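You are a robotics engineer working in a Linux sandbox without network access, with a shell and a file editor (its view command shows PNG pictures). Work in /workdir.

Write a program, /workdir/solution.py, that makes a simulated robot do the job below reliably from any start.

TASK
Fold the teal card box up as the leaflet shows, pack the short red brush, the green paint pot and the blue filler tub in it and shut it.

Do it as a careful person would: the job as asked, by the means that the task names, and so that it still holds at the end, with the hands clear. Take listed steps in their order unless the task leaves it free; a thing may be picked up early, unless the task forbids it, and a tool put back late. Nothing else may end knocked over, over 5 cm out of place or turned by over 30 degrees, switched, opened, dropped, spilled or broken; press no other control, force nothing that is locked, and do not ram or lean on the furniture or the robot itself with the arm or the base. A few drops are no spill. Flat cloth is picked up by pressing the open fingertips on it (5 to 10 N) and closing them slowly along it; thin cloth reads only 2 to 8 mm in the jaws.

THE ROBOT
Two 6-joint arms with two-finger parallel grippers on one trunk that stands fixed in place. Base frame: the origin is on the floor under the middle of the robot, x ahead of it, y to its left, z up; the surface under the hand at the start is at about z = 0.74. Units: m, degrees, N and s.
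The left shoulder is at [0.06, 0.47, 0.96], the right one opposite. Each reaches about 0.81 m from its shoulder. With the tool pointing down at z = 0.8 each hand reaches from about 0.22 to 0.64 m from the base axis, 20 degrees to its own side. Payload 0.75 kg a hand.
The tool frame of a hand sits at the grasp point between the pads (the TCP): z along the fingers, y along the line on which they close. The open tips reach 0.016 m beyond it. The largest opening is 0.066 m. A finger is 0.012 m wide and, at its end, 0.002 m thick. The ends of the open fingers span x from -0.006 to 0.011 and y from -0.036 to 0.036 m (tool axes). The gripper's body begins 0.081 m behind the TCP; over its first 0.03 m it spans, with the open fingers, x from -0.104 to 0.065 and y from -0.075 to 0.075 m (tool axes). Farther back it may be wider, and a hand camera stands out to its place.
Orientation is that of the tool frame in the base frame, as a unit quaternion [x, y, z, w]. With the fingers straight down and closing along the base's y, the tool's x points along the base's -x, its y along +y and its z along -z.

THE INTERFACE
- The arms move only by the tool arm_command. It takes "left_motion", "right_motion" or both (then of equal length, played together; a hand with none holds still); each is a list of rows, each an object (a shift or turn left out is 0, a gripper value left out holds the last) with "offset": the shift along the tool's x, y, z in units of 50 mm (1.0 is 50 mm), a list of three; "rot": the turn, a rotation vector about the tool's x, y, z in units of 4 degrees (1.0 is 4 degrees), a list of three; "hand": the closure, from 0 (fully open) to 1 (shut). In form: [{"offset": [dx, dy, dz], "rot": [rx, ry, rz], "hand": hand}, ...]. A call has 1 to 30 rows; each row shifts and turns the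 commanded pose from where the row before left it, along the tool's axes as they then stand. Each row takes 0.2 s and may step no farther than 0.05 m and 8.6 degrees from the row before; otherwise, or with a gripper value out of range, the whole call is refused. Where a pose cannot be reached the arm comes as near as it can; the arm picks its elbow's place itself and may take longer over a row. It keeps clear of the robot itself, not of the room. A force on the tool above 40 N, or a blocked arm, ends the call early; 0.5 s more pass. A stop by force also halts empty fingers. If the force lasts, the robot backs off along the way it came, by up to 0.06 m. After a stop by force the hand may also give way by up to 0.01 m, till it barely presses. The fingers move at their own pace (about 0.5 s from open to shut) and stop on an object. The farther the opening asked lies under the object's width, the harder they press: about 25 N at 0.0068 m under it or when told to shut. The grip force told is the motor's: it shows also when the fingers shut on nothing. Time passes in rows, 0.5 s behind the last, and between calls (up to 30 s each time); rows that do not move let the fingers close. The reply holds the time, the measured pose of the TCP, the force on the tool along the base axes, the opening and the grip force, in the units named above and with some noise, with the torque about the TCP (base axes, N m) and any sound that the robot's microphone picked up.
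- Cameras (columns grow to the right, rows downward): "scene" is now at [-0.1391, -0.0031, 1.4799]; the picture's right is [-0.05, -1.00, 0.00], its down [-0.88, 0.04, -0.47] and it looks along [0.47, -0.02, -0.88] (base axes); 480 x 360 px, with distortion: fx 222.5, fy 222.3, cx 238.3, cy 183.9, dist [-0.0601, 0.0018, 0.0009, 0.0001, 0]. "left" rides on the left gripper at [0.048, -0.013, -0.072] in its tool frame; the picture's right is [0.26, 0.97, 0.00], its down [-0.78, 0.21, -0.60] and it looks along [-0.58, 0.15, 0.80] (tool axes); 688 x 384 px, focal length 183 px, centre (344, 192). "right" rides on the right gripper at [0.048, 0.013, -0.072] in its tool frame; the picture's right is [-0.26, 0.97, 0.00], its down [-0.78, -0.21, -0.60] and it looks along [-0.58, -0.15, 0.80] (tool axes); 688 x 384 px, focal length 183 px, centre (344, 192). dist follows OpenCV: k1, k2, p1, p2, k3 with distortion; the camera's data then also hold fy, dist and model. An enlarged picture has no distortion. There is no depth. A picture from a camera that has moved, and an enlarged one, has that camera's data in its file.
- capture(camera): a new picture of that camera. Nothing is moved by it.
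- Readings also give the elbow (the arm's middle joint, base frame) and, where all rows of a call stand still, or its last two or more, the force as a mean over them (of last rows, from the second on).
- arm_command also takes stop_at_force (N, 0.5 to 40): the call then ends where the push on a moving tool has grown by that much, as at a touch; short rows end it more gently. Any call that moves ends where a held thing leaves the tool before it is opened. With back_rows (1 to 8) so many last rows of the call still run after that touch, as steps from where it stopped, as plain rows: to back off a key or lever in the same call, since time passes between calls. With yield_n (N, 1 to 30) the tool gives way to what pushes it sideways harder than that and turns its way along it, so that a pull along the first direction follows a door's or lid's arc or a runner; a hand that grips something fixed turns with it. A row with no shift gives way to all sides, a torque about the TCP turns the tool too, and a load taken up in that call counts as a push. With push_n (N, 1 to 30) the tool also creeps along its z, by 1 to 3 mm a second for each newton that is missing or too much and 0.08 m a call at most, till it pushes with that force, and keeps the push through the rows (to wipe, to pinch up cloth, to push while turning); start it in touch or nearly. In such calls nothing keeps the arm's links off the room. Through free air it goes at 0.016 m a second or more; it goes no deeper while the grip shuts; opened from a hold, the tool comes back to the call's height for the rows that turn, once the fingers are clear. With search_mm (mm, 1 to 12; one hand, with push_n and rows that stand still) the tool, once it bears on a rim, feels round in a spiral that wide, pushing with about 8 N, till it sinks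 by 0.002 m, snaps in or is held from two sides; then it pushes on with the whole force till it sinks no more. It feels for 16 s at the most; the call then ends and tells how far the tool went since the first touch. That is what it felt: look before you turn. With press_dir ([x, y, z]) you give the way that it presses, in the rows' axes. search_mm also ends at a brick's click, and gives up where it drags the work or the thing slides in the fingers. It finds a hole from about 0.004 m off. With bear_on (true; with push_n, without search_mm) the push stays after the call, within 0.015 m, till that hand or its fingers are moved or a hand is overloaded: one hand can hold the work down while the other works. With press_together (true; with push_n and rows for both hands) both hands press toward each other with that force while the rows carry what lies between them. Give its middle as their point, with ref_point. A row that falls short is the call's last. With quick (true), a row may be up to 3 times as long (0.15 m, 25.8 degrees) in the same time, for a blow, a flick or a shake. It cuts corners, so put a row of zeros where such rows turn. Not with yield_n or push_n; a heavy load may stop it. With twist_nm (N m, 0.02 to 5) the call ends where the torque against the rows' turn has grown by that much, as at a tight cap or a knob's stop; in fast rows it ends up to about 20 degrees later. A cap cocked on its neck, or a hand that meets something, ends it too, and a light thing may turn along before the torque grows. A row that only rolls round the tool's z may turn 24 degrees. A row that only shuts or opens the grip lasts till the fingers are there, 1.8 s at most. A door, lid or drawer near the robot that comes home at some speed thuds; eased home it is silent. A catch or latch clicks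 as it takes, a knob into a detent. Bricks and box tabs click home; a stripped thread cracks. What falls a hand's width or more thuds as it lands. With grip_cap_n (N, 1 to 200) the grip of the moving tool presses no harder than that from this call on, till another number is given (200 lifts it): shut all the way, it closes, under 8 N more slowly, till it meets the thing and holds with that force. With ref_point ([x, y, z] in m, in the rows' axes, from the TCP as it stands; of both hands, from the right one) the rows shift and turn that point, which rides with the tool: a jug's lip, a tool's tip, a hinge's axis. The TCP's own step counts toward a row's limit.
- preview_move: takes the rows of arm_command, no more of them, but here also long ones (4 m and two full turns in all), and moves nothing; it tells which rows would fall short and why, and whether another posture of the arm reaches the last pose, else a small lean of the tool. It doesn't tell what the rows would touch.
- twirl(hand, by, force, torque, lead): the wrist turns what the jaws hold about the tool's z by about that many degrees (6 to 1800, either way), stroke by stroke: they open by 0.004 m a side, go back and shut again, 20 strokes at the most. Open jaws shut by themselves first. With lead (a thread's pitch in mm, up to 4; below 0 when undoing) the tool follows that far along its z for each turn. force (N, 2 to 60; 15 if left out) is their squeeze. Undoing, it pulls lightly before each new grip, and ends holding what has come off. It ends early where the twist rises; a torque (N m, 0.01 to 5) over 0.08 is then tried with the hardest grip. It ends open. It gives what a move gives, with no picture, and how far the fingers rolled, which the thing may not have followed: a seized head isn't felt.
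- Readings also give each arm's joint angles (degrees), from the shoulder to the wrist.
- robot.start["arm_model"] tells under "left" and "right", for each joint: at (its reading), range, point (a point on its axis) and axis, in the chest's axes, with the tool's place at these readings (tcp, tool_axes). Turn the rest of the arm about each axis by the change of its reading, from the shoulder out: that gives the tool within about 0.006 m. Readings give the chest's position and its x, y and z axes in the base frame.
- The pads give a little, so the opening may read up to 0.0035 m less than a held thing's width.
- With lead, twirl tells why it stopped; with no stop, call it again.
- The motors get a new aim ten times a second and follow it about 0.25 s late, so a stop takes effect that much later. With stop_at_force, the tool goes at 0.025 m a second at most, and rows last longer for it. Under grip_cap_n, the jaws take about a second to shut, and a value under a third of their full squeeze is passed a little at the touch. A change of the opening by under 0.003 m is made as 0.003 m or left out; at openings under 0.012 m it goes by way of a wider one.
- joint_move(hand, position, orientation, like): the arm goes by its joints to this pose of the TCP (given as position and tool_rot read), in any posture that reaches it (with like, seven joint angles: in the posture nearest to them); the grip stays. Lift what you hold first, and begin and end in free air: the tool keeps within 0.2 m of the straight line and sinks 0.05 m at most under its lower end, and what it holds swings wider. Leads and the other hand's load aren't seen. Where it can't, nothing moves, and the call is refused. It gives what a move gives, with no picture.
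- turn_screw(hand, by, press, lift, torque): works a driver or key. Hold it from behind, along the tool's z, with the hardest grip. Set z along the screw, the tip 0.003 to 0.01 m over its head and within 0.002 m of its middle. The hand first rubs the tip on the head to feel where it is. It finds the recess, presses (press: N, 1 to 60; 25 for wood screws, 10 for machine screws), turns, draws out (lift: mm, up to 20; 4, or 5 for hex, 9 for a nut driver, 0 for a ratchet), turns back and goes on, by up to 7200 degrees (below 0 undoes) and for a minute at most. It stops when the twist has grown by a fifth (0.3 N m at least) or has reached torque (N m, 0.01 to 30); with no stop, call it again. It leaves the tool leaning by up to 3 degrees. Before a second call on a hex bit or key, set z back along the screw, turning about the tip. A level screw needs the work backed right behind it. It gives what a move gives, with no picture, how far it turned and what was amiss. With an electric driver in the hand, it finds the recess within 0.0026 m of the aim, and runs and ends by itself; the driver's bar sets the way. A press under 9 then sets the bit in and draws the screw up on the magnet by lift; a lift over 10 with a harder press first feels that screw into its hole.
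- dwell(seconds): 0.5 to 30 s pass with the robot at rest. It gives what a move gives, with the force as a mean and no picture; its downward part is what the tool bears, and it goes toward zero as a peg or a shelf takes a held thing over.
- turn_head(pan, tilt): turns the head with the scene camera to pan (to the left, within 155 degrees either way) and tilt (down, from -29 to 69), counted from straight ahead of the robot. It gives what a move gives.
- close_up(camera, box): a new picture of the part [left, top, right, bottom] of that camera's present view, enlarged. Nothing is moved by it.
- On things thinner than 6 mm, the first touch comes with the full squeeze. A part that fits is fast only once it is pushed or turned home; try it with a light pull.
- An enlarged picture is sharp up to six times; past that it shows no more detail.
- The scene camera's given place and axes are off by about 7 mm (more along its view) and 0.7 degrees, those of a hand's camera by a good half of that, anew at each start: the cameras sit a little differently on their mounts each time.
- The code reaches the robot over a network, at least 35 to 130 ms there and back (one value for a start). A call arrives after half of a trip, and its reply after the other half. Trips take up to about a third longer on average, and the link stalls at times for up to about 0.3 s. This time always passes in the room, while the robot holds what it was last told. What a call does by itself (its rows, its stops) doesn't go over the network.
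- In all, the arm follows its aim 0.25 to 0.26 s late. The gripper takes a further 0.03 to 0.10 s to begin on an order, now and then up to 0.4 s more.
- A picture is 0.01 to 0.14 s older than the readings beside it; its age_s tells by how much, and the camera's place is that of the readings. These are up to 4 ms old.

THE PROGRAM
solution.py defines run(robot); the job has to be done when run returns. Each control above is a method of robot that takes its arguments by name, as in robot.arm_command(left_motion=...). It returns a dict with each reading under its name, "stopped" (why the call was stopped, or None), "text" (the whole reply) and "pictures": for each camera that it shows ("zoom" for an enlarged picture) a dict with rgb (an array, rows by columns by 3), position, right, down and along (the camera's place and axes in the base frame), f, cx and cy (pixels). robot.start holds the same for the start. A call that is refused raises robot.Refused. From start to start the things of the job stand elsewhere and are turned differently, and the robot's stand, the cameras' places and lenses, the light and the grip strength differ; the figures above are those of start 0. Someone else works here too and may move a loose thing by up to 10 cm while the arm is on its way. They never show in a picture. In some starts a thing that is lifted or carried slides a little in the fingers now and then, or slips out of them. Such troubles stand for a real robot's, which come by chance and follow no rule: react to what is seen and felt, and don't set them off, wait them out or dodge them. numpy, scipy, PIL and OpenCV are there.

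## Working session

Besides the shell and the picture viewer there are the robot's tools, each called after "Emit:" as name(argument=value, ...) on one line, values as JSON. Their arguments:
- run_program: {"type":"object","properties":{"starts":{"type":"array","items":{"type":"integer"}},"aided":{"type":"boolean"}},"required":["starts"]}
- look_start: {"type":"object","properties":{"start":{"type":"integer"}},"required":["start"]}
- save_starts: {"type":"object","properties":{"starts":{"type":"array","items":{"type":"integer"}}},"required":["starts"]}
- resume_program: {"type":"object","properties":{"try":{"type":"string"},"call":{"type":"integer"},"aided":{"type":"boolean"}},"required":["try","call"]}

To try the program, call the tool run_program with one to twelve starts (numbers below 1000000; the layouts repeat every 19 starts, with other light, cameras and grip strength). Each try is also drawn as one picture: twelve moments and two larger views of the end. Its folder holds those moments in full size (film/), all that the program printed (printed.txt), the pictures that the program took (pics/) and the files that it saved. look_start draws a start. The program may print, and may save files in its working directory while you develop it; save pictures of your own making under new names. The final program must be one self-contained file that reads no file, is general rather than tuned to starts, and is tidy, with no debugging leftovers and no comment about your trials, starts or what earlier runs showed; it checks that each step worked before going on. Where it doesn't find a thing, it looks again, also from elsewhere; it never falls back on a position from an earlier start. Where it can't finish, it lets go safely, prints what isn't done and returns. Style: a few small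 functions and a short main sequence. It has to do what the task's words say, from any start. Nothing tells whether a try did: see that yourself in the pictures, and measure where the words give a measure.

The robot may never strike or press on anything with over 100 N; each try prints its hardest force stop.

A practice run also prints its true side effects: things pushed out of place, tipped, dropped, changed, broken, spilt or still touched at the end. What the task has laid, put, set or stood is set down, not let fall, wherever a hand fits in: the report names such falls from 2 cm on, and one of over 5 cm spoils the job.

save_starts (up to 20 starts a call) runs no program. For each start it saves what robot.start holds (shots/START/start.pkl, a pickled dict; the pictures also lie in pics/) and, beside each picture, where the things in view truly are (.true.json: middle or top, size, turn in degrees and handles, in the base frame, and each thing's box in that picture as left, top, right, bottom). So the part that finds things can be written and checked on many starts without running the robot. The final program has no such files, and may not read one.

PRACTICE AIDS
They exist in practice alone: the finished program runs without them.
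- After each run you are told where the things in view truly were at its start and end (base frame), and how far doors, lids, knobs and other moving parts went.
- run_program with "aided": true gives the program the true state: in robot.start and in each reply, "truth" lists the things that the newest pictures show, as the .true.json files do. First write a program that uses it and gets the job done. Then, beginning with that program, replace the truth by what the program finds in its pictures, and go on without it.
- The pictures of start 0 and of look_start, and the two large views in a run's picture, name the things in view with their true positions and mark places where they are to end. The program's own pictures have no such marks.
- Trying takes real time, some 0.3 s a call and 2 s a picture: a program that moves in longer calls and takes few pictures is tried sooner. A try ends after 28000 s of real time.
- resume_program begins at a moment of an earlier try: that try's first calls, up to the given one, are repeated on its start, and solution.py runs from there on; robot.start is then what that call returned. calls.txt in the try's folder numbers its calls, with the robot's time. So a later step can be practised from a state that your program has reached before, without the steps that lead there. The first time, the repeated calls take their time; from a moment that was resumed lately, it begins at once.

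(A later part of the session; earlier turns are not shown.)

Emit:
run_program(starts=[10,11], aided=true)

```text
start 10: the program ran to its end; ended at 117 s after 94 calls; force stops 0; side effects: none; picture: runs/004_start10/film.png
truly, at the start (base frame, m): teal card box middle [0.355, -0.221, 0.741], turned -177.0 degrees; short red brush middle [0.45, 0.161, 0.748], turned 87.0 degrees; teal card box inside top [0.355, -0.222, 0.743], turned -177.0 degrees; green paint pot middle [0.294, 0.062, 0.757], turned 168.0 degrees; blue filler tub middle [0.485, 0.038, 0.754], turned -136.0 degrees; teal card box front wall middle [0.349, -0.111, 0.741], turned to -0.0 degrees (shut 90.0, open 0.0); teal card box left side middle [0.464, -0.215, 0.741], turned to 0.0 degrees (shut 90.0, open 0.0); teal card box wall top middle [0.347, -0.086, 0.741], turned to -0.0 degrees (shut 90.0, open 0.0); teal card box left front ear middle [0.457, -0.103, 0.741], turned to -0.0 degrees (shut 90.0, open 0.0); teal card box inner wall middle [0.346, -0.06, 0.741], turned to 0.0 degrees (shut 90.0, open 0.0); teal card box right side middle [0.246, -0.226, 0.741], turned to 0.0 degrees (shut 90.0, open 0.0); teal card box right front ear middle [0.24, -0.115, 0.741], turned to -0.0 degrees (shut 90.0, open 0.0); teal card box back wall middle [0.36, -0.33, 0.741], turned to -0.0 degrees (shut 90.0, open 0.0); teal card box left back ear middle [0.469, -0.323, 0.741], turned to 0.0 degrees (shut 90.0, open 0.0); teal card box right back ear middle [0.252, -0.335, 0.741], turned to 0.0 degrees (shut 90.0, open 0.0); teal card box lid middle [0.366, -0.433, 0.741], turned to 0.0 degrees (shut 90.0, open 0.0)
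truly, at the end (base frame, m): teal card box middle [0.355, -0.221, 0.741], turned -177.0 degrees; short red brush middle [0.45, 0.161, 0.748], turned 87.0 degrees; teal card box inside top [0.355, -0.222, 0.743], turned -177.0 degrees; green paint pot middle [0.294, 0.062, 0.757], turned 168.0 degrees; blue filler tub middle [0.485, 0.038, 0.754], turned -136.0 degrees; teal card box right lid wing middle [0.267, -0.442, 0.741], turned to 0.0 degrees (shut 90.0, open 0.0); teal card box lid middle [0.366, -0.433, 0.741], turned to 0.0 degrees (shut 90.0, open 0.0); teal card box lid flap middle [0.371, -0.533, 0.741], turned to 0.0 degrees (shut 90.0, open 0.0); teal card box right back ear middle [0.252, -0.335, 0.741], turned to 0.0 degrees (shut 90.0, open 0.0); teal card box back wall middle [0.36, -0.33, 0.741], turned to -0.0 degrees (shut 90.0, open 0.0); teal card box left lid wing middle [0.465, -0.431, 0.741], turned to 0.0 degrees (shut 90.0, open 0.0); teal card box left back ear middle [0.469, -0.323, 0.741], turned to 0.0 degrees (shut 90.0, open 0.0); teal card box right side middle [0.246, -0.226, 0.741], turned to 0.0 degrees (shut 90.0, open 0.0); teal card box left side middle [0.464, -0.215, 0.741], turned to 0.0 degrees (shut 90.0, open 0.0); leaflet middle [0.676, -0.48, 0.873], turned 90.0 degrees; teal card box right front ear middle [0.24, -0.115, 0.741], turned to -0.0 degrees (shut 90.0, open 0.0)
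truly, parts that move: teal card box front wall turns from 90 (shut) to 0 (open) degrees: -0 at the start, -0 to -0 on the way, -0 at the end; teal card box left side turns from 90 (shut) to 0 (open) degrees: 0 at the start, 0 to 0 on the way, 0 at the end; teal card box wall top turns from 90 (shut) to 0 (open) degrees: -0 at the start, -0 to -0 on the way, -0 at the end; teal card box left front ear turns from 90 (shut) to 0 (open) degrees: -0 at the start, -0 to -0 on the way, -0 at the end; teal card box inner wall turns from 90 (shut) to 0 (open) degrees: 0 at the start, 0 to 0 on the way, 0 at the end; teal card box right side turns from 90 (shut) to 0 (open) degrees: 0 at the start, 0 to 0 on the way, 0 at the end; teal card box right front ear turns from 90 (shut) to 0 (open) degrees: -0 at the start, -0 to -0 on the way, -0 at the end; teal card box back wall turns from 90 (shut) to 0 (open) degrees: -0 at the start, -0 to -0 on the way, -0 at the end
left 0 19 [-3.2 91.3 41.2] [ 4.9 -0.3 -3.1] None
left 1 7 [-42.4 192.5  14.4] [-39.3 -14.4  16.8] None
left 2 6 [-10.2 211.9  31.8] [-36.6  -2.4  27.7] None
left 3 15 [-44.4 232.3 -36.1] [ 15.7 -37.9  21.4] None
left 4 5 [-29.  175.3  26.7] [ 12.4 -33.4  29.1] None
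left 5 5 [ -7.6 265.5  10.7] [ 26.5 -25.   10.6] None
left 6 5 [ 27.6 284.    8.6] [  6.7 -28.8  24.2] None
left 7 4 [ -9.4 259.2   9.9] [  5.3 -32.2  18.2] None
left 8 5 [ 36.1 266.1  33.8] [ 16.4 -29.7  16.5] None
left 9 10 [ -7.  289.3 -11.7] [-24.6 -29.1   0.1] None
left 10 5 [ -8.2 291.9 -28.3] [-38.   -5.7   4.6] None
left 11 7 [ 17.9 279.6  20.1] [-19.1 -31.5   8. ] None
left 12 13 [ -0.6 257.   37.3] [ 16.1 -25.9  23.4] None
left 13 18 [ 17.6 248.9  69.9] [-32.7   7.4  16.9] None
left 14 6 [-20.3 268.2  12. ] [-28.4  -6.1  24.8] None
left 15 3 [  0.8 274.1  12. ] [-21.7 -11.9  29.5] None
left 16 5 [ 33.5 290.8  25.3] [-27.6 -24.7   7.7] None
left 17 7 [ -1.1 253.4  46.2] [-32.7   7.1  18.7] None
left 18 15 [  5.8 262.6  45.1] [  5.7 -25.4  27.7] None
left 19 8 [  1.3 276.9  16.4] [-25.9 -23.1  14.4] None
left 20 5 [ 19.6 257.9  55.9] [-29.1 -14.2  19.1] None
left 21 6 [ 19.2 304.1  -4.3] [-11.1 -28.9  22.6] None
right 0 11 [-6.  -4.3 -6.2] [-0.6  0.8  0.8] None
right 1 20 [-0.4 -2.1 -2. ] [ 0.1 -0.2  0.1] None
right 2 3 [-4.9 -2.5 -5.7] [ 0.9 -0.8  0. ] None
right 3 15 [-4.6  1.4 -7.3] [-0.6  1.2 -0.1] None
right 4 6 [-1.5 -2.8 -3.9] [-0.8  0.1  1.1] None
right 5 4 [-6.  -5.3 -4.3] [-0.8  0.2 -0.3] None
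right 6 14 [-1.9 -5.3 -7.8] [ 1.3  0.4 -0.3] None
right 7 4 [-1.8  0.8 -1.3] [ 0.4 -0.2 -0.1] None
right 8 6 [-3.2  1.4 -6. ] [1.  0.8 0.2] None
right 9 9 [-4.7 -2.9 -5.1] [-0.4  0.7  0.9] None
right 10 5 [ 0.4 -0.8 -0.7] [-0.1  0.2 -0.1] None
right 11 4 [-0.9 -0.3 -4.4] [-0.1  0.7  0.1] None
right 12 9 [-3.7 -5.3 -3.6] [ 1.   0.3 -0. ] None
right 13 10 [-0.9 -3.8 -7.2] [0.7 1.2 0.7] None
right 14 9 [-3.5  2.1 -3.5] [-0.9  0.4 -0.2] None
right 15 21 [-3.3 -4.7 -3.3] [ 1.  -0.3 -0.3] None
right 16 21 [-2.3  0.5 -4. ] [-0.8  0.2 -0.2] None
right 17 22 [-61.2 -62.7 -19.9] [-11.3  13.8  85.3] None
right 18 8 [-25.7  79.6  16.3] [ 21.9  -8.7 104. ] None
right 19 7 [-81.3 122.5  27.8] [  5.5   3.7 105.2] None
right 20 5 [-15.7 -32.8  -9. ] [ 33.  -34.1  95.1] None
right 21 4 [-21.2  54.7   6.5] [-17.7 -16.1 103.5] None

start 11: the program ran to its end; ended at 116 s after 94 calls; force stops 0; side effects: none; picture: runs/004_start11/film.png
truly, at the start (base frame, m): teal card box middle [0.326, -0.176, 0.741], turned -176.0 degrees; short red brush middle [0.307, 0.168, 0.748], turned -147.0 degrees; teal card box inside top [0.326, -0.177, 0.743], turned -176.0 degrees; green paint pot middle [0.398, 0.083, 0.757], turned 74.0 degrees; blue filler tub middle [0.35, 0.255, 0.754], turned -4.0 degrees; teal card box front wall middle [0.317, -0.067, 0.741], turned to -0.0 degrees (shut 90.0, open 0.0); teal card box wall top middle [0.315, -0.041, 0.741], turned to -0.0 degrees (shut 90.0, open 0.0); teal card box inner wall middle [0.313, -0.015, 0.741], turned to 0.0 degrees (shut 90.0, open 0.0); teal card box left side middle [0.434, -0.167, 0.741], turned to 0.0 degrees (shut 90.0, open 0.0); teal card box left front ear middle [0.426, -0.056, 0.741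], turned to -0.0 degrees (shut 90.0, open 0.0); teal card box right side middle [0.217, -0.184, 0.741], turned to 0.0 degrees (shut 90.0, open 0.0); teal card box right front ear middle [0.208, -0.072, 0.741], turned to -0.0 degrees (shut 90.0, open 0.0); teal card box back wall middle [0.334, -0.284, 0.741], turned to -0.0 degrees (shut 90.0, open 0.0); teal card box left back ear middle [0.442, -0.276, 0.741], turned to 0.0 degrees (shut 90.0, open 0.0); teal card box right back ear middle [0.225, -0.292, 0.741], turned to 0.0 degrees (shut 90.0, open 0.0); leaflet middle [0.621, 0.101, 0.873], turned -85.0 degrees
truly, at the end (base frame, m): teal card box middle [0.326, -0.176, 0.741], turned -176.0 degrees; short red brush middle [0.307, 0.168, 0.748], turned -147.0 degrees; teal card box inside top [0.326, -0.177, 0.743], turned -176.0 degrees; green paint pot middle [0.398, 0.083, 0.757], turned 74.0 degrees; blue filler tub middle [0.35, 0.255, 0.754], turned -4.0 degrees; teal card box lid flap middle [0.349, -0.487, 0.741], turned to 0.0 degrees (shut 90.0, open 0.0); teal card box right lid wing middle [0.243, -0.399, 0.741], turned to 0.0 degrees (shut 90.0, open 0.0); teal card box lid middle [0.342, -0.388, 0.741], turned to 0.0 degrees (shut 90.0, open 0.0); teal card box left lid wing middle [0.441, -0.384, 0.741], turned to 0.0 degrees (shut 90.0, open 0.0); teal card box back wall middle [0.334, -0.284, 0.741], turned to -0.0 degrees (shut 90.0, open 0.0); teal card box right back ear middle [0.225, -0.292, 0.741], turned to 0.0 degrees (shut 90.0, open 0.0); teal card box left back ear middle [0.442, -0.276, 0.741], turned to 0.0 degrees (shut 90.0, open 0.0); leaflet middle [0.626, -0.43, 0.873], turned 90.0 degrees; teal card box right side middle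 [0.217, -0.184, 0.741], turned to 0.0 degrees (shut 90.0, open 0.0); teal card box left side middle [0.434, -0.167, 0.741], turned to 0.0 degrees (shut 90.0, open 0.0)
truly, parts that move: teal card box front wall turns from 90 (shut) to 0 (open) degrees: -0 at the start, -0 to -0 on the way, -0 at the end; teal card box wall top turns from 90 (shut) to 0 (open) degrees: -0 at the start, -0 to -0 on the way, -0 at the end; teal card box inner wall turns from 90 (shut) to 0 (open) degrees: 0 at the start, 0 to 0 on the way, 0 at the end; teal card box left side turns from 90 (shut) to 0 (open) degrees: 0 at the start, 0 to 0 on the way, 0 at the end; teal card box left front ear turns from 90 (shut) to 0 (open) degrees: -0 at the start, -0 to -0 on the way, -0 at the end; teal card box right side turns from 90 (shut) to 0 (open) degrees: 0 at the start, 0 to 0 on the way, 0 at the end; teal card box right front ear turns from 90 (shut) to 0 (open) degrees: -0 at the start, -0 to -0 on the way, -0 at the end; teal card box back wall turns from 90 (shut) to 0 (open) degrees: -0 at the start, -0 to -0 on the way, -0 at the end
left 0 17 [-1.4 43.3  4.2] [ 1.   0.8 -1.3] None
left 1 7 [-38.  136.6 -20. ] [-39.5 -12.2  16.2] None
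left 2 6 [ -3.3 153.5  14.1] [-34.8  -1.7  27. ] None
left 3 15 [-29.5 183.1 -44.1] [  9.9 -41.3  37.2] None
left 4 5 [-4.7 95.1  1. ] [  5.9 -33.1  45.9] None
left 5 5 [ 19.9 202.8 -10.3] [ 25.9 -24.7  27.8] None
left 6 5 [ 83.  221.5   0.5] [ -2.4 -24.5  37.9] None
left 7 4 [2.660e+01 1.906e+02 1.000e-01] [  3.8 -28.6  34.3] None
left 8 5 [101.9 194.9  23.5] [ 19.  -24.8  33. ] None
left 9 10 [ 25.9 232.8 -22.5] [-28.2 -28.6  18.4] None
left 10 5 [ 16.5 231.7 -27.4] [-38.1  -2.7  23.3] None
left 11 7 [ 76.6 205.5  11.5] [-13.3 -33.9  26.1] None
left 12 13 [ 41.9 168.5  27.5] [  4.7 -24.1  37.7] None
left 13 18 [ 86.3 152.2  47.4] [-25.6  13.7  33.2] None
left 14 6 [  0.9 190.   -2.4] [-19.6   0.3  39.9] None
left 15 3 [ 29.4 196.8  -6.1] [-14.4  -1.2  42.7] None
left 16 5 [ 97.6 219.4  21.7] [-27.1 -23.4  25.7] None
left 17 7 [ 55.1 162.2  40.7] [-25.6   8.5  35.5] None
left 18 15 [ 36.9 174.   26.5] [ -0.4 -15.   41.7] None
left 19 8 [ 28.3 200.    1.9] [-25.  -16.5  31.9] None
left 20 5 [ 88.4 171.7  38.6] [-24.1  -8.3  35.7] None
left 21 6 [ 56.4 237.1  -7.5] [ -8.5 -20.2  38.7] None
right 0 11 [-3.7 -6.1 -5.2] [-0.7  0.9  0.7] None
right 1 20 [-3.3 -4.5 -3.8] [ 0.9 -0.5 -0.1] None
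right 2 3 [-5.6 -4.  -5.5] [ 1.  -0.9 -0.1] None
right 3 15 [-4.5 -0.2 -7.3] [-0.6  1.3  0.2] None
right 4 6 [-1.2 -1.8 -4.2] [-0.7  0.5  0.7] None
right 5 4 [-3.7 -4.9 -4.3] [-0.9  0.2 -0. ] None
right 6 14 [-2.  -5.9 -6.7] [ 1.3  0.2 -0. ] None
right 7 4 [-1.2  0.9 -1.7] [ 0.4 -0.2  0.1] None
right 8 6 [-3.6  0.5 -6.5] [ 1.5  0.8 -0.3] None
right 9 9 [-3.9 -3.5 -4.9] [-0.2  0.9  1.1] None
right 10 5 [-2.  -2.6 -1.8] [ 0.4  0.8 -0.4] None
right 11 4 [-0.7  0.5 -5.8] [0.3 0.5 0.1] None
right 12 9 [-2.8 -5.4 -5.6] [ 1.   0.1 -0.1] None
right 13 10 [-0.5 -4.2 -8.6] [1.  1.3 0.9] None
right 14 9 [-1.9 -0.7 -3.2] [-0.9  0.7  0.1] None
right 15 21 [-3.4 -4.7 -2.9] [ 0.7 -0.3 -0.3] None
right 16 21 [-1.  -1.3 -3.8] [-0.8  0.3  0.5] None
right 17 22 [-55.4 -57.4 -18. ] [-10.5  12.4  78.2] None
right 18 8 [-41.3  84.3  14.9] [ 20.5 -10.2  90.1] None
right 19 7 [-94.8 119.2  27.8] [ 3.9 -0.5 91.4] None
right 20 5 [-19.4 -16.   -6.7] [ 28.3 -32.4  81.6] None
right 21 4 [-33.2  64.1   7.1] [-16.  -17.3  89. ] None
```

```bash
cd /workdir; ls runs runs/*_start10; cat runs/*_start10/printed.txt | head -50
```

```text
runs:
002_start0
003_start14
004_start10
004_start11

runs/004_start10:
calls.txt
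film
film.png
log.pkl
pics
printed.txt
solution.py
left 0 19 [-3.2 91.3 41.2] [ 4.9 -0.3 -3.1] None
left 1 7 [-42.4 192.5  14.4] [-39.3 -14.4  16.8] None
left 2 6 [-10.2 211.9  31.8] [-36.6  -2.4  27.7] None
left 3 15 [-44.4 232.3 -36.1] [ 15.7 -37.9  21.4] None
left 4 5 [-29.  175.3  26.7] [ 12.4 -33.4  29.1] None
left 5 5 [ -7.6 265.5  10.7] [ 26.5 -25.   10.6] None
left 6 5 [ 27.6 284.    8.6] [  6.7 -28.8  24.2] None
left 7 4 [ -9.4 259.2   9.9] [  5.3 -32.2  18.2] None
left 8 5 [ 36.1 266.1  33.8] [ 16.4 -29.7  16.5] None
left 9 10 [ -7.  289.3 -11.7] [-24.6 -29.1   0.1] None
left 10 5 [ -8.2 291.9 -28.3] [-38.   -5.7   4.6] None
left 11 7 [ 17.9 279.6  20.1] [-19.1 -31.5   8. ] None
left 12 13 [ -0.6 257.   37.3] [ 16.1 -25.9  23.4] None
left 13 18 [ 17.6 248.9  69.9] [-32.7   7.4  16.9] None
left 14 6 [-20.3 268.2  12. ] [-28.4  -6.1  24.8] None
left 15 3 [  0.8 274.1  12. ] [-21.7 -11.9  29.5] None
left 16 5 [ 33.5 290.8  25.3] [-27.6 -24.7   7.7] None
left 17 7 [ -1.1 253.4  46.2] [-32.7   7.1  18.7] None
left 18 15 [  5.8 262.6  45.1] [  5.7 -25.4  27.7] None
left 19 8 [  1.3 276.9  16.4] [-25.9 -23.1  14.4] None
left 20 5 [ 19.6 257.9  55.9] [-29.1 -14.2  19.1] None
left 21 6 [ 19.2 304.1  -4.3] [-11.1 -28.9  22.6] None
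right 0 11 [-6.  -4.3 -6.2] [-0.6  0.8  0.8] None
right 1 20 [-0.4 -2.1 -2. ] [ 0.1 -0.2  0.1] None
right 2 3 [-4.9 -2.5 -5.7] [ 0.9 -0.8  0. ] None
right 3 15 [-4.6  1.4 -7.3] [-0.6  1.2 -0.1] None
right 4 6 [-1.5 -2.8 -3.9] [-0.8  0.1  1.1] None
right 5 4 [-6.  -5.3 -4.3] [-0.8  0.2 -0.3] None
right 6 14 [-1.9 -5.3 -7.8] [ 1.3  0.4 -0.3] None
right 7 4 [-1.8  0.8 -1.3] [ 0.4 -0.2 -0.1] None
right 8 6 [-3.2  1.4 -6. ] [1.  0.8 0.2] None
right 9 9 [-4.7 -2.9 -5.1] [-0.4  0.7  0.9] None
right 10 5 [ 0.4 -0.8 -0.7] [-0.1  0.2 -0.1] None
right 11 4 [-0.9 -0.3 -4.4] [-0.1  0.7  0.1] None
right 12 9 [-3.7 -5.3 -3.6] [ 1.   0.3 -0. ] None
right 13 10 [-0.9 -3.8 -7.2] [0.7 1.2 0.7] None
right 14 9 [-3.5  2.1 -3.5] [-0.9  0.4 -0.2] None
right 15 21 [-3.3 -4.7 -3.3] [ 1.  -0.3 -0.3] None
right 16 21 [-2.3  0.5 -4. ] [-0.8  0.2 -0.2] None
right 17 22 [-61.2 -62.7 -19.9] [-11.3  13.8  85.3] None
right 18 8 [-25.7  79.6  16.3] [ 21.9  -8.7 104. ] None
right 19 7 [-81.3 122.5  27.8] [  5.5   3.7 105.2] None
right 20 5 [-15.7 -32.8  -9. ] [ 33.  -34.1  95.1] None
right 21 4 [-21.2  54.7   6.5] [-17.7 -16.1 103.5] None
```

```bash
cd /workdir; cat > vis.py <<'E'
import numpy as np, cv2, json, pickle
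from scipy.spatial.transform import Rotation as Ro
from scipy.ndimage import map_coordinates
TH=2.8
HALF=[(0,183.5),(29.5,183.5),(31,186.5),(63.5,186.5),(65,183.5),(81.3,183.5),(84,133),(87.8,133),None,
      (89.5,144),(120,144),(130,124),(130,85),(131.7,85),(131.7,-84.5),(130,-84.5),(130,-117),(120,-136),(89.5,-136),None,
      (82.2,-138),(95,-143.5),(105,-156),(118.6,-179),(118.6,-274),(82.2,-288),(82.2,-295),(77,-295),(65.2,-331.5),(0,-331.5)]
def outline(step=3):
    P=[];D=[];ID=[]
    for s in (1,-1):
        for k,(a,b) in enumerate(zip(HALF[:-1],HALF[1:])):
            if a is None or b is None: continue
            a=np.array(a,float)*[s,1]; b=np.array(b,float)*[s,1]; L=np.linalg.norm(b-a)
            if L<10: continue
            t=(b-a)/L; n=s*np.array([-t[1],t[0]])
            for x in np.arange(2.5,L-2.4,step): P.append([*(a+t*x),TH]); D.append([*n,0]); ID.append(k*s)
        # slots
        for v,n in ((79,1),(83.3,-1)):
            for u in np.arange(32,64,step): P.append([s*u,v,TH]); D.append([0,n,0]); ID.append(s*(50+n))
    return np.array(P)/1000,np.array(D),np.array(ID)
def load(f):
    c=json.load(open(f[:-4]+'.json')); c={k:(np.array(v) if isinstance(v,list) else v) for k,v in c.items()}; c['rgb']=cv2.imread(f)[:,:,::-1].copy(); return c
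def camT(c):
    R=np.array([c['right'],c['down'],c['along']]).T; U,_,V=np.linalg.svd(R); T=np.eye(4); T[:3,:3]=U@V; T[:3,3]=c['position']; return T
def pose(p,R):
    T=np.eye(4); T[:3,:3]=R; T[:3,3]=p; return T
def exp6(x): return pose(x[:3],Ro.from_rotvec(x[3:]).as_matrix())
def log6(T): return np.r_[T[:3,3],Ro.from_matrix(T[:3,:3]).as_rotvec()]
def ap(T,P): return P@T[:3,:3].T+T[:3,3]
def pix(c,X):
    x=X[...,:2]/np.maximum(X[...,2:],1e-3)
    if 'dist' in c:
        r=(x**2).sum(-1,keepdims=True); x=x*(1+c['dist'][0]*r+c['dist'][1]*r*r)
    return x*[c['f'],c.get('fy',c['f'])]+[c['cx']-.5,c['cy']-.5]
def samp(im,p): return map_coordinates(im,[p[...,1],p[...,0]],order=1,mode='nearest')
def tealness(rgb):
    f=rgb.astype(np.float32); return (f[...,1]+f[...,2])/2-f[...,0]
def fit(c,T,P,D,radii=(30,20,12,8,5,3,2,2)):
    """T: box->camera"""
    rgb=cv2.GaussianBlur(c['rgb'].astype(np.float32),(0,0),0.8); t=tealness(rgb); H,W=t.shape; red=rgb[...,0]
    for rad in radii:
        X=ap(T,P); p=pix(c,X); tan=pix(c,ap(T,P+np.cross(D,[0,0,1])*1e-3))-p
        n=np.stack([-tan[:,1],tan[:,0]],1); n/=np.linalg.norm(n,axis=1,keepdims=True)+1e-9
        n*=np.sign(((pix(c,ap(T,P+D*1e-3))-p)*n).sum(1))[:,None]
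        ok=(X[:,2]>.03)&(p[:,0]>4)&(p[:,0]<W-5)&(p[:,1]>4)&(p[:,1]<H-5)
        s=np.arange(-rad-4,rad+4.1,.5); q=p[:,None]+s[None,:,None]*n[:,None]
        pr=samp(t,q); g=pr[:,:-4]-pr[:,4:]; sm=s[2:-2]
        g=g*(abs(sm)<=rad+.5)*(pr[:,:-4]>20)
        k=g.argmax(1).clip(1,len(sm)-2); i=np.arange(len(k)); a,b,d=g[i,k-1],g[i,k],g[i,k+1]
        off=sm[k]+.25*(a-d)/np.minimum(a-2*b+d,-1e-6)
        ok&=(b>12)&(abs(off)<rad+.5)
        out=samp(t,p+(off+5)[:,None]*n)
        if rad>5: ok&=out<3
        if ok.sum()<15: return None
        tg=p+off[:,None]*n
        for it in range(4):
            f=lambda x:((pix(c,ap(exp6(x)@T,P[ok]))-tg[ok])*n[ok]).sum(1)
            r=f(np.zeros(6)); J=np.stack([(f(e*1e-5)-r)/1e-5 for e in np.eye(6)],1)
            w=1/(1+(r/(rad/5+.1))**2)
            A=J.T@(J*w[:,None]); x=-np.linalg.solve(A+np.eye(6)*(rad*30),J.T@(w*r)); T=exp6(x)@T
    inl=abs(r)<1
    return dict(T=T,ok=ok,r=r,n=inl.sum(),rms=np.sqrt(np.mean(r[inl]**2)),cov=np.linalg.inv(A),tg=tg,nrm=n)
def boxT(things):
    d={t['name']:t for t in things}; b=d['teal card box']; c=np.array(b['centre']); a=np.radians(b['yaw']+180)
    return pose([c[0],c[1],.74],Ro.from_rotvec([0,0,a]).as_matrix())
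E
cat > an1.py <<'E'
from vis import *
import sys,glob
np.set_printoptions(precision=1,suppress=True,linewidth=200)
run=glob.glob('runs/'+sys.argv[1])[0]
L=pickle.load(open(run+'/log.pkl','rb')); B=boxT(L[0][3]['truth']); P,D,ID=outline()
res=[];ims=[]
for n,f,k,r in L:
    if f=='capture' and k['camera']!='scene':
        h=k['camera']; c=load(f'{run}/pics/{n:03d}_{h}.png'); C=camT(c)
        o=fit(c,np.linalg.inv(C)@B,P,D)
        if o is None: continue
        Tt=pose(r[h+'_position'],Ro.from_quat(r[h+'_tool_rot']).as_matrix())
        Ct=B@np.linalg.inv(o['T']); Tr=Ct@np.linalg.inv(C)@Tt
        e=np.degrees(log6(np.linalg.inv(Tt)@Tr)[3:])
        print(n,h[0],o['n'],o['ok'].sum(),round(o['rms'],2),'dp',(Tr[:3,3]-Tt[:3,3])*1000,'rot tool',e,'base',Tt[:3,:3]@e,np.delete(r[h+'_joint angles'],2).round(0))
        res.append((h,r,Tt,Tr,o,c))
        im=c['rgb'][:,:,::-1].copy()
        for q in pix(c,ap(o['T'],P)): cv2.circle(im,(int(round(q[0])),int(round(q[1]))),0,(0,0,255),-1)
        ims.append(im)
pickle.dump(res,open(run+'/fit.pkl','wb'))
cv2.imwrite('pics/m.png',np.vstack([np.hstack(ims[i:i+2]) for i in (-20,-18)]))
E
python3 an1.py 004_start11 | cut -c1-170
```

```text
Traceback (most recent call last):
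  File "/workdir/an1.py", line 12, in <module>
    Tt=pose(r[h+'_position'],Ro.from_quat(r[h+'_tool_rot']).as_matrix())
            ~^^^^^^^^^^^^^^^
KeyError: 'left_position'
```

View /workdir/pics/m.png

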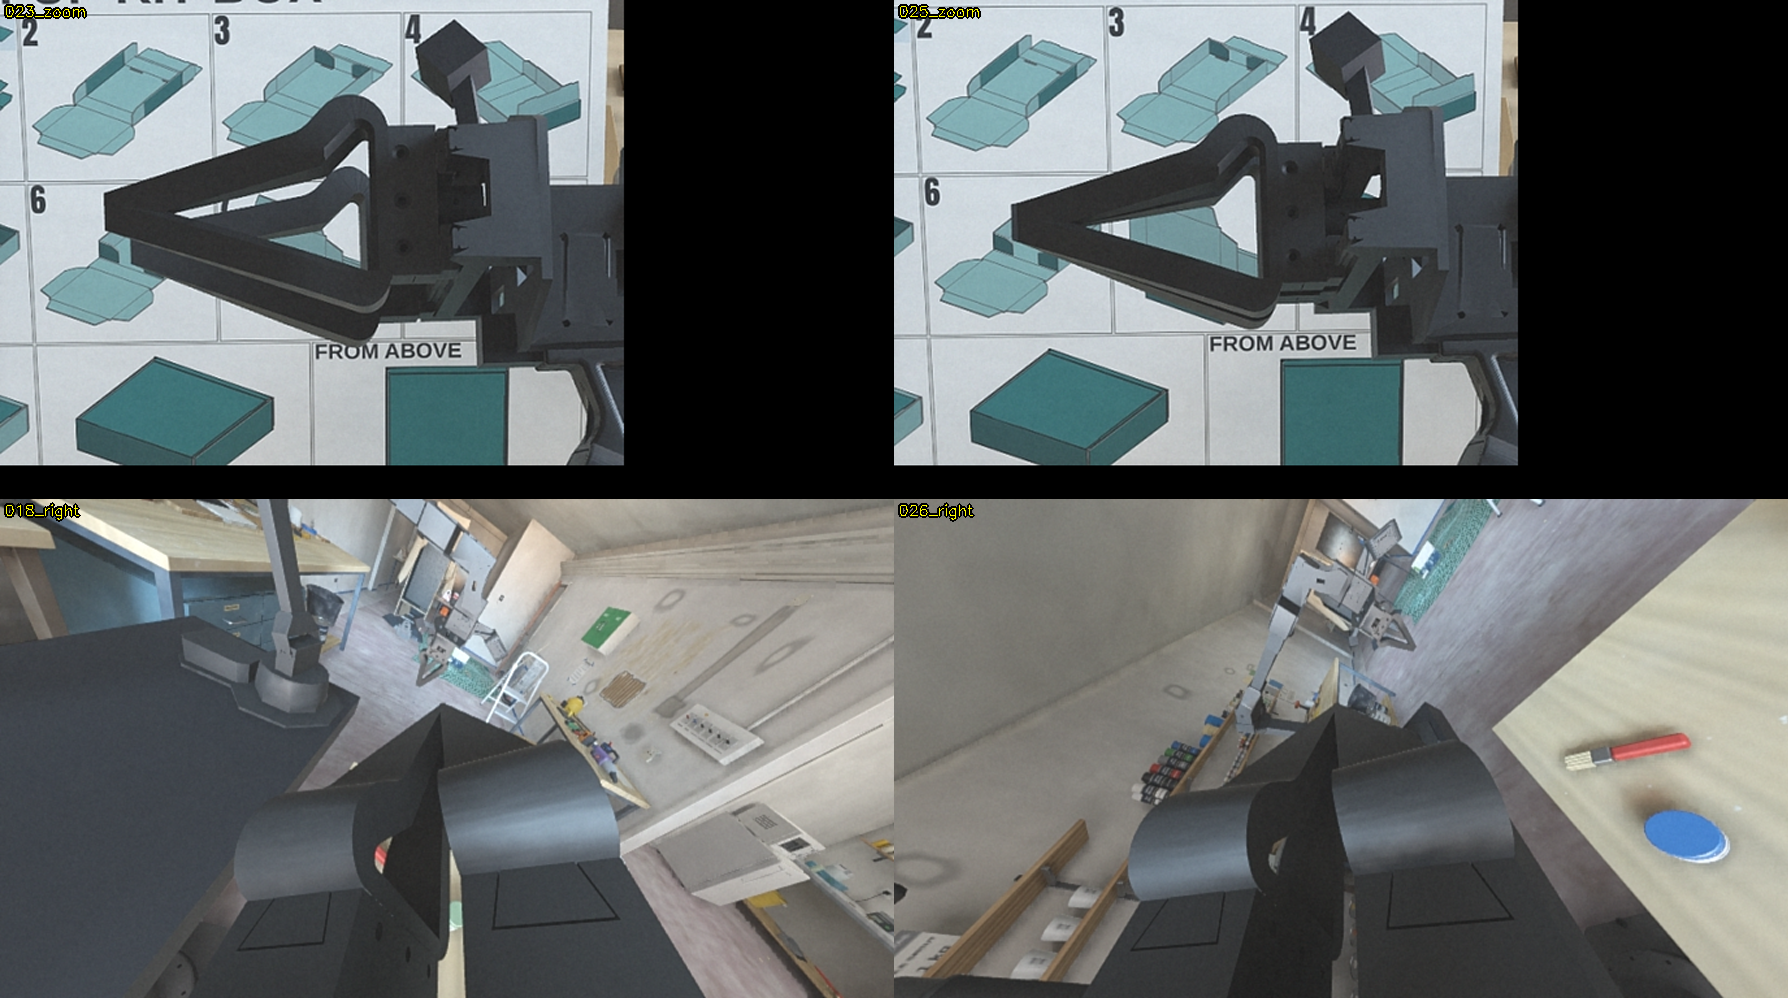

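```bash
cd /workdir; sed -i 's/^for n,f,k,r in L:/for n,f,k,r0 in L:\n    if "left_position" in r0: r=r0/' an1.py; python3 an1.py 004_start11 | cut -c1-170
```

```text
6 l 141 141 0.2 dp [3.8 5.5 2.7] rot tool [-0.7  1.   1.6] base [ 1.   1.3 -1.1] [ 67.  70.  19. -10. 110.  52.]
8 l 147 148 0.2 dp [3.8 5.8 2.7] rot tool [-0.8  1.   1.5] base [ 1.   1.2 -1.2] [ 66.  70.  17.  -5. 108.  54.]Traceback (most recent call last):
  File "/workdir/an1.py", line 10, in <module>
    h=k['camera']; c=load(f'{run}/pics/{n:03d}_{h}.png'); C=camT(c)
                     ~~~~^^^^^^^^^^^^^^^^^^^^^^^^^^^^^^^
  File "/workdir/vis.py", line 22, in load
    c=json.load(open(f[:-4]+'.json')); c={k:(np.array(v) if isinstance(v,list) else v) for k,v in c.items()}; c['rgb']=cv2.imread(f)[:,:,::-1].copy(); return c
                ~~~~^^^^^^^^^^^^^^^^
FileNotFoundError: [Errno 2] No such file or directory: 'runs/004_start11/pics/010_left.json'
```

```bash
cd /workdir; ls runs/004_start11/pics/*.png | xargs -n1 basename | tr '\n' ' '; ls -la runs/004_start11
```

```text
000_left.png 000_right.png 000_scene.png 004_scene.png 006_left.png 008_left.png 011_left.png 014_left.png 016_left.png 018_left.png 020_left.png 023_left.png 025_left.png 027_left.png 030_left.png 032_left.png 035_left.png 037_left.png 040_left.png 042_left.png 044_left.png 047_left.png 049_left.png 052_left.png 054_left.png 056_left.png 060_right.png 063_right.png 065_right.png 068_right.png 070_right.png 072_right.png 075_right.png 077_right.png 079_right.png 082_right.png 084_right.png 086_right.png 089_right.png 091_right.png 094_right.png 096_right.png 099_right.png 102_right.png 104_right.png 106_right.png 109_right.png 111_right.png total 1796
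drwxr-xr-x 4 agent agent    4096 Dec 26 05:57 .
drwxr-xr-x 6 agent agent    4096 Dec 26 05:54 ..
-rw-r--r-- 1 agent agent    1878 Jan  1  1970 calls.txt
drwxr-xr-x 2 agent agent    4096 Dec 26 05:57 film
-rw-r--r-- 1 agent agent 1364022 Jan  1  1970 film.png
-rw-r--r-- 1 agent agent  440194 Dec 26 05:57 log.pkl
drwxr-xr-x 2 agent agent    4096 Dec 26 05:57 pics
-rw-r--r-- 1 agent agent    2328 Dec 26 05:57 printed.txt
-rw-r--r-- 1 agent agent    1952 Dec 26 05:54 solution.py
```

```bash
cd /workdir; python3 - <<'E'
s=open('an1.py').read()
s=s.replace("res=[];ims=[]","res=[];ims=[];fs=[f for f in sorted(glob.glob(run+'/pics/*.png')) if 'scene' not in f and '/000_' not in f]")
s=s.replace("c=load(f'{run}/pics/{n:03d}_{h}.png')","c=load(fs.pop(0))")
open('an1.py','w').write(s)
E
python3 an1.py 004_start11 | cut -c1-170
```

```text
6 l 141 141 0.2 dp [3.8 5.5 2.7] rot tool [-0.7  1.   1.6] base [ 1.   1.3 -1.1] [ 67.  70.  19. -10. 110.  52.]
8 l 147 148 0.2 dp [3.8 5.8 2.7] rot tool [-0.8  1.   1.5] base [ 1.   1.2 -1.2] [ 66.  70.  17.  -5. 108.  54.]
10 l 148 150 0.2 dp [3.3 7.6 3.2] rot tool [-0.2  1.1  1.5] base [ 1.5  1.1 -0.5] [ 76.  41.  78. -34.  84.  43.]
12 l 101 101 0.16 dp [3.8 5.7 4.7] rot tool [-2.2 -0.5  1.3] base [ 1.8  2.  -0. ] [ 78.  60.  44. -19. 100. 136.]
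14 l 77 77 0.1 dp [ 1.7  6.9 -0.2] rot tool [-0.9 -1.5  1.6] base [ 2.2  0.1 -0.8] [ 69.  56.  46. -28.  88. 123.]
16 l 89 89 0.13 dp [2.7 6.1 1.3] rot tool [-1.4 -0.8  1.7] base [ 2.   1.1 -0.5] [ 73.  69.  21. -32. 106. 118.]
18 l 86 86 0.14 dp [2.6 5.9 2.3] rot tool [-1.5 -0.8  0.7] base [ 1.7  0.2 -0.6] [56. 30. 90. -1. 58. 90.]
20 l 133 133 0.14 dp [2.7 5.3 2.7] rot tool [-1.8  0.3  1.2] base [ 1.9  0.9 -0.4] [ 68.  48.  55. -24.  83.  87.]
24 l 167 168 0.19 dp [2.5 4.8 0.6] rot tool [-0.7  0.9  1.6] base [ 1.4  1.1 -0.8] [ 74.  71.  18. -29. 118.  32.]
26 l 201 202 0.18 dp [2.3 5.5 1.1] rot tool [0.6 0.9 1.6] base [ 1.   1.5 -0.8] [ 73.  70.  23. -24. 110.  -5.]
28 l 60 67 0.3 dp [55.4 58.3  1.3] rot tool [21.1 -3.6  4.1] base [-11.8  13.6 -12.3] [ 73.  35.  88. -53.  76.  58.]
30 l 103 105 0.13 dp [-1.   6.1  0.7] rot tool [-0.1 -1.5  1.7] base [ 1.2 -1.1 -1.5] [ 55.  45.  55.   1.  75. 101.]
32 l 349 360 0.27 dp [2.2 5.3 3.7] rot tool [ 1.2 -0.1  1.3] base [ 0.   1.4 -1.1] [ 50.  40.  59.  -8.  83. -41.]
34 l 352 353 0.21 dp [2.9 6.9 0.7] rot tool [0.7 0.7 1. ] base [ 0.7  0.8 -0.9] [ 66.  44.  60. -13.  64.  -4.]
36 l 304 308 0.23 dp [3.1 6.5 0.8] rot tool [0.1 0.7 0.8] base [ 0.7  0.2 -0.8] [61. 38. 79. -8. 44. 10.]
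38 l 55 55 0.3 dp [-502.4 -270.6  146. ] rot tool [ -5.3  28.6 -60.4] base [-1.7 -9.8 66.3] [ 65.  37.  80. -31.  77.  31.]
40 l 353 364 0.25 dp [1.9 6.4 2.3] rot tool [1.1 0.1 1.1] base [ 0.5  1.2 -0.9] [ 58.  38.  63. -17.  75. -34.]
42 l 142 142 0.18 dp [3.7 6.7 1.5] rot tool [-1.4  0.3  0.8] base [ 1.5  0.5 -0.5] [ 59.  42.  68. -10.  50.  77.]
44 l 148 148 0.15 dp [2.4 5.1 1.5] rot tool [-0.2  1.1  1.2] base [ 1.1  0.9 -0.8] [ 66.  57.  41. -17.  87.  25.]
46 l 90 180 0.47 dp [ 60.1  32.2 -63.3] rot tool [ 19.1 -17.4   4.1] base [-21.7   9.2 -11.2] [ 56.  28.  82. -21.  63.   2.]
48 l 107 107 0.15 dp [ 5.8  8.4 -0.1] rot tool [-0.8  0.5  0.7] base [ 1.1  0.1 -0.3] [ 69.  34.  91. -28.  49.  64.]
51 r 231 240 0.37 dp [ 1.5 -1.8  0.5] rot tool [-2.1 -2.3 -0.3] base [2.6 1.8 0.2] [ 34.  17. 108.  18.  57. -59.]
53 r 179 183 0.18 dp [-2.  -3.6 -2.3] rot tool [1.3 0.6 0.5] base [ 0.2  1.4 -0.6] [ 42.  13. 127.  -8.  37. 122.]
55 r 280 284 0.29 dp [0.2 1.2 1.1] rot tool [0.8 1.6 0.4] base [ 1.2  1.3 -0.3] [ 42.  14. 122.  20.  43.  96.]
57 r 226 228 0.33 dp [ 3.5 -4.3 -1.9] rot tool [-2.1 -0.6  0.8] base [ 1.9  1.3 -0.1] [ 28.   9. 133.  26.  25. -41.]
59 r 271 302 0.31 dp [ 4.  -0.8 -0.4] rot tool [-1.5 -1.9  0.6] base [ 1.8  1.8 -0.1] [ 34.   2. 143.  29.  31. -86.]
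61 r 260 266 0.37 dp [ 0.2 -5.1 -1.4] rot tool [-3.3 -1.3 -0.3] base [ 1.4  3.3 -0.3] [ 48.  17. 112.  -6.  60. -37.]
63 r 285 293 0.32 dp [-2.6 -2.4  2.2] rot tool [-0.4  3.  -0.7] base [1.6 2.6 0. ] [ 55.  21. 104.   5.  69.  76.]
65 r 179 188 0.25 dp [-2.9  0.3  2.1] rot tool [-0.8  2.7 -0.6] base [ 2.5  1.4 -0.4] [ 36.  22. 115.  15.  63.  70.]
67 r 202 216 0.27 dp [ 1.3 -2.8 -1.9] rot tool [-0.9  1.   0.6] base [ 1.4  0.3 -0.2] [ 32.   6. 140.  39.  16.  34.]
69 r 319 322 0.32 dp [-0.4 -2.   0.8] rot tool [-3.9  0.1 -0.8] base [ 3.6  1.7 -0.2] [ 22.  16. 110.  12.  69.  -9.]
71 r 266 272 0.37 dp [-1.5 -5.4 -0.6] rot tool [-0.9  2.3  0.1] base [ 1.1  2.2 -0.2] [ 51.  17. 120.  -2.  46.  57.]
73 r 317 322 0.29 dp [-2.  -2.3  1. ] rot tool [-3.4  1.2 -0.6] base [ 2.8  2.4 -0.5] [ 36.   8. 128.   6.  62.  11.]
75 r 223 230 0.18 dp [-3.6 -2.1  1.5] rot tool [ 0.4  2.9 -1.2] base [2.1 2.3 0.1] [41. 28. 95.  3. 78. 90.]
77 r 308 327 0.35 dp [ 1.4 -2.7  0.8] rot tool [-2.5  1.2  0.3] base [ 1.8  2.1 -0.1] [ 51.  12. 122.  20.  43.  15.]
79 r 346 368 0.33 dp [ 1.4 -4.6 -2.1] rot tool [-2.7 -0.9  0.4] base [ 0.9  2.7 -0.2] [ 43. -12. 147.  -5.  37. -43.]
81 r 217 224 0.26 dp [-1.2 -1.5 -1.5] rot tool [0.7 0.6 0.7] base [ 0.4  1.  -0.5] [ 44.   3. 141.  11.  27. 107.]
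83 r 306 332 0.34 dp [ 1.6 -3.1 -1.4] rot tool [-2.5 -1.7  0.3] base [ 1.6  2.6 -0.3] [ 36.   0. 143.   5.  39. -59.]
85 r 187 199 0.31 dp [ 0.2  5.1 -0.5] rot tool [ 2.  -0.8  0.7] base [ 1.8  1.1 -0.7] [  30.    8.  130.   29.   43. -175.]
87 r 90 98 0.2 dp [-2.5  9.6  1.4] rot tool [-0.1 -1.8 -0.5] base [-1.2  1.3  0.7] [  55.   14.  120.   12.   57. -175.]
89 r 116 117 0.18 dp [1.4 5.4 0.5] rot tool [ 0.6 -2.7 -0.2] base [0.8 2.6 0.4] [  54.   -6.  133.   19.   53. -133.]
91 r 208 211 0.3 dp [-0.5  1.6  1. ] rot tool [ 1.8 -2.5 -1. ] base [ 1.6  2.8 -0.4] [  44.   27.  108.    8.   73. -148.]
93 r 209 222 0.33 dp [ 2.2 -1.  -0.3] rot tool [-0.4 -3.   0. ] base [-0.1  3.  -0.1] [  57.    7.  125.   -1.   50. -117.]
```

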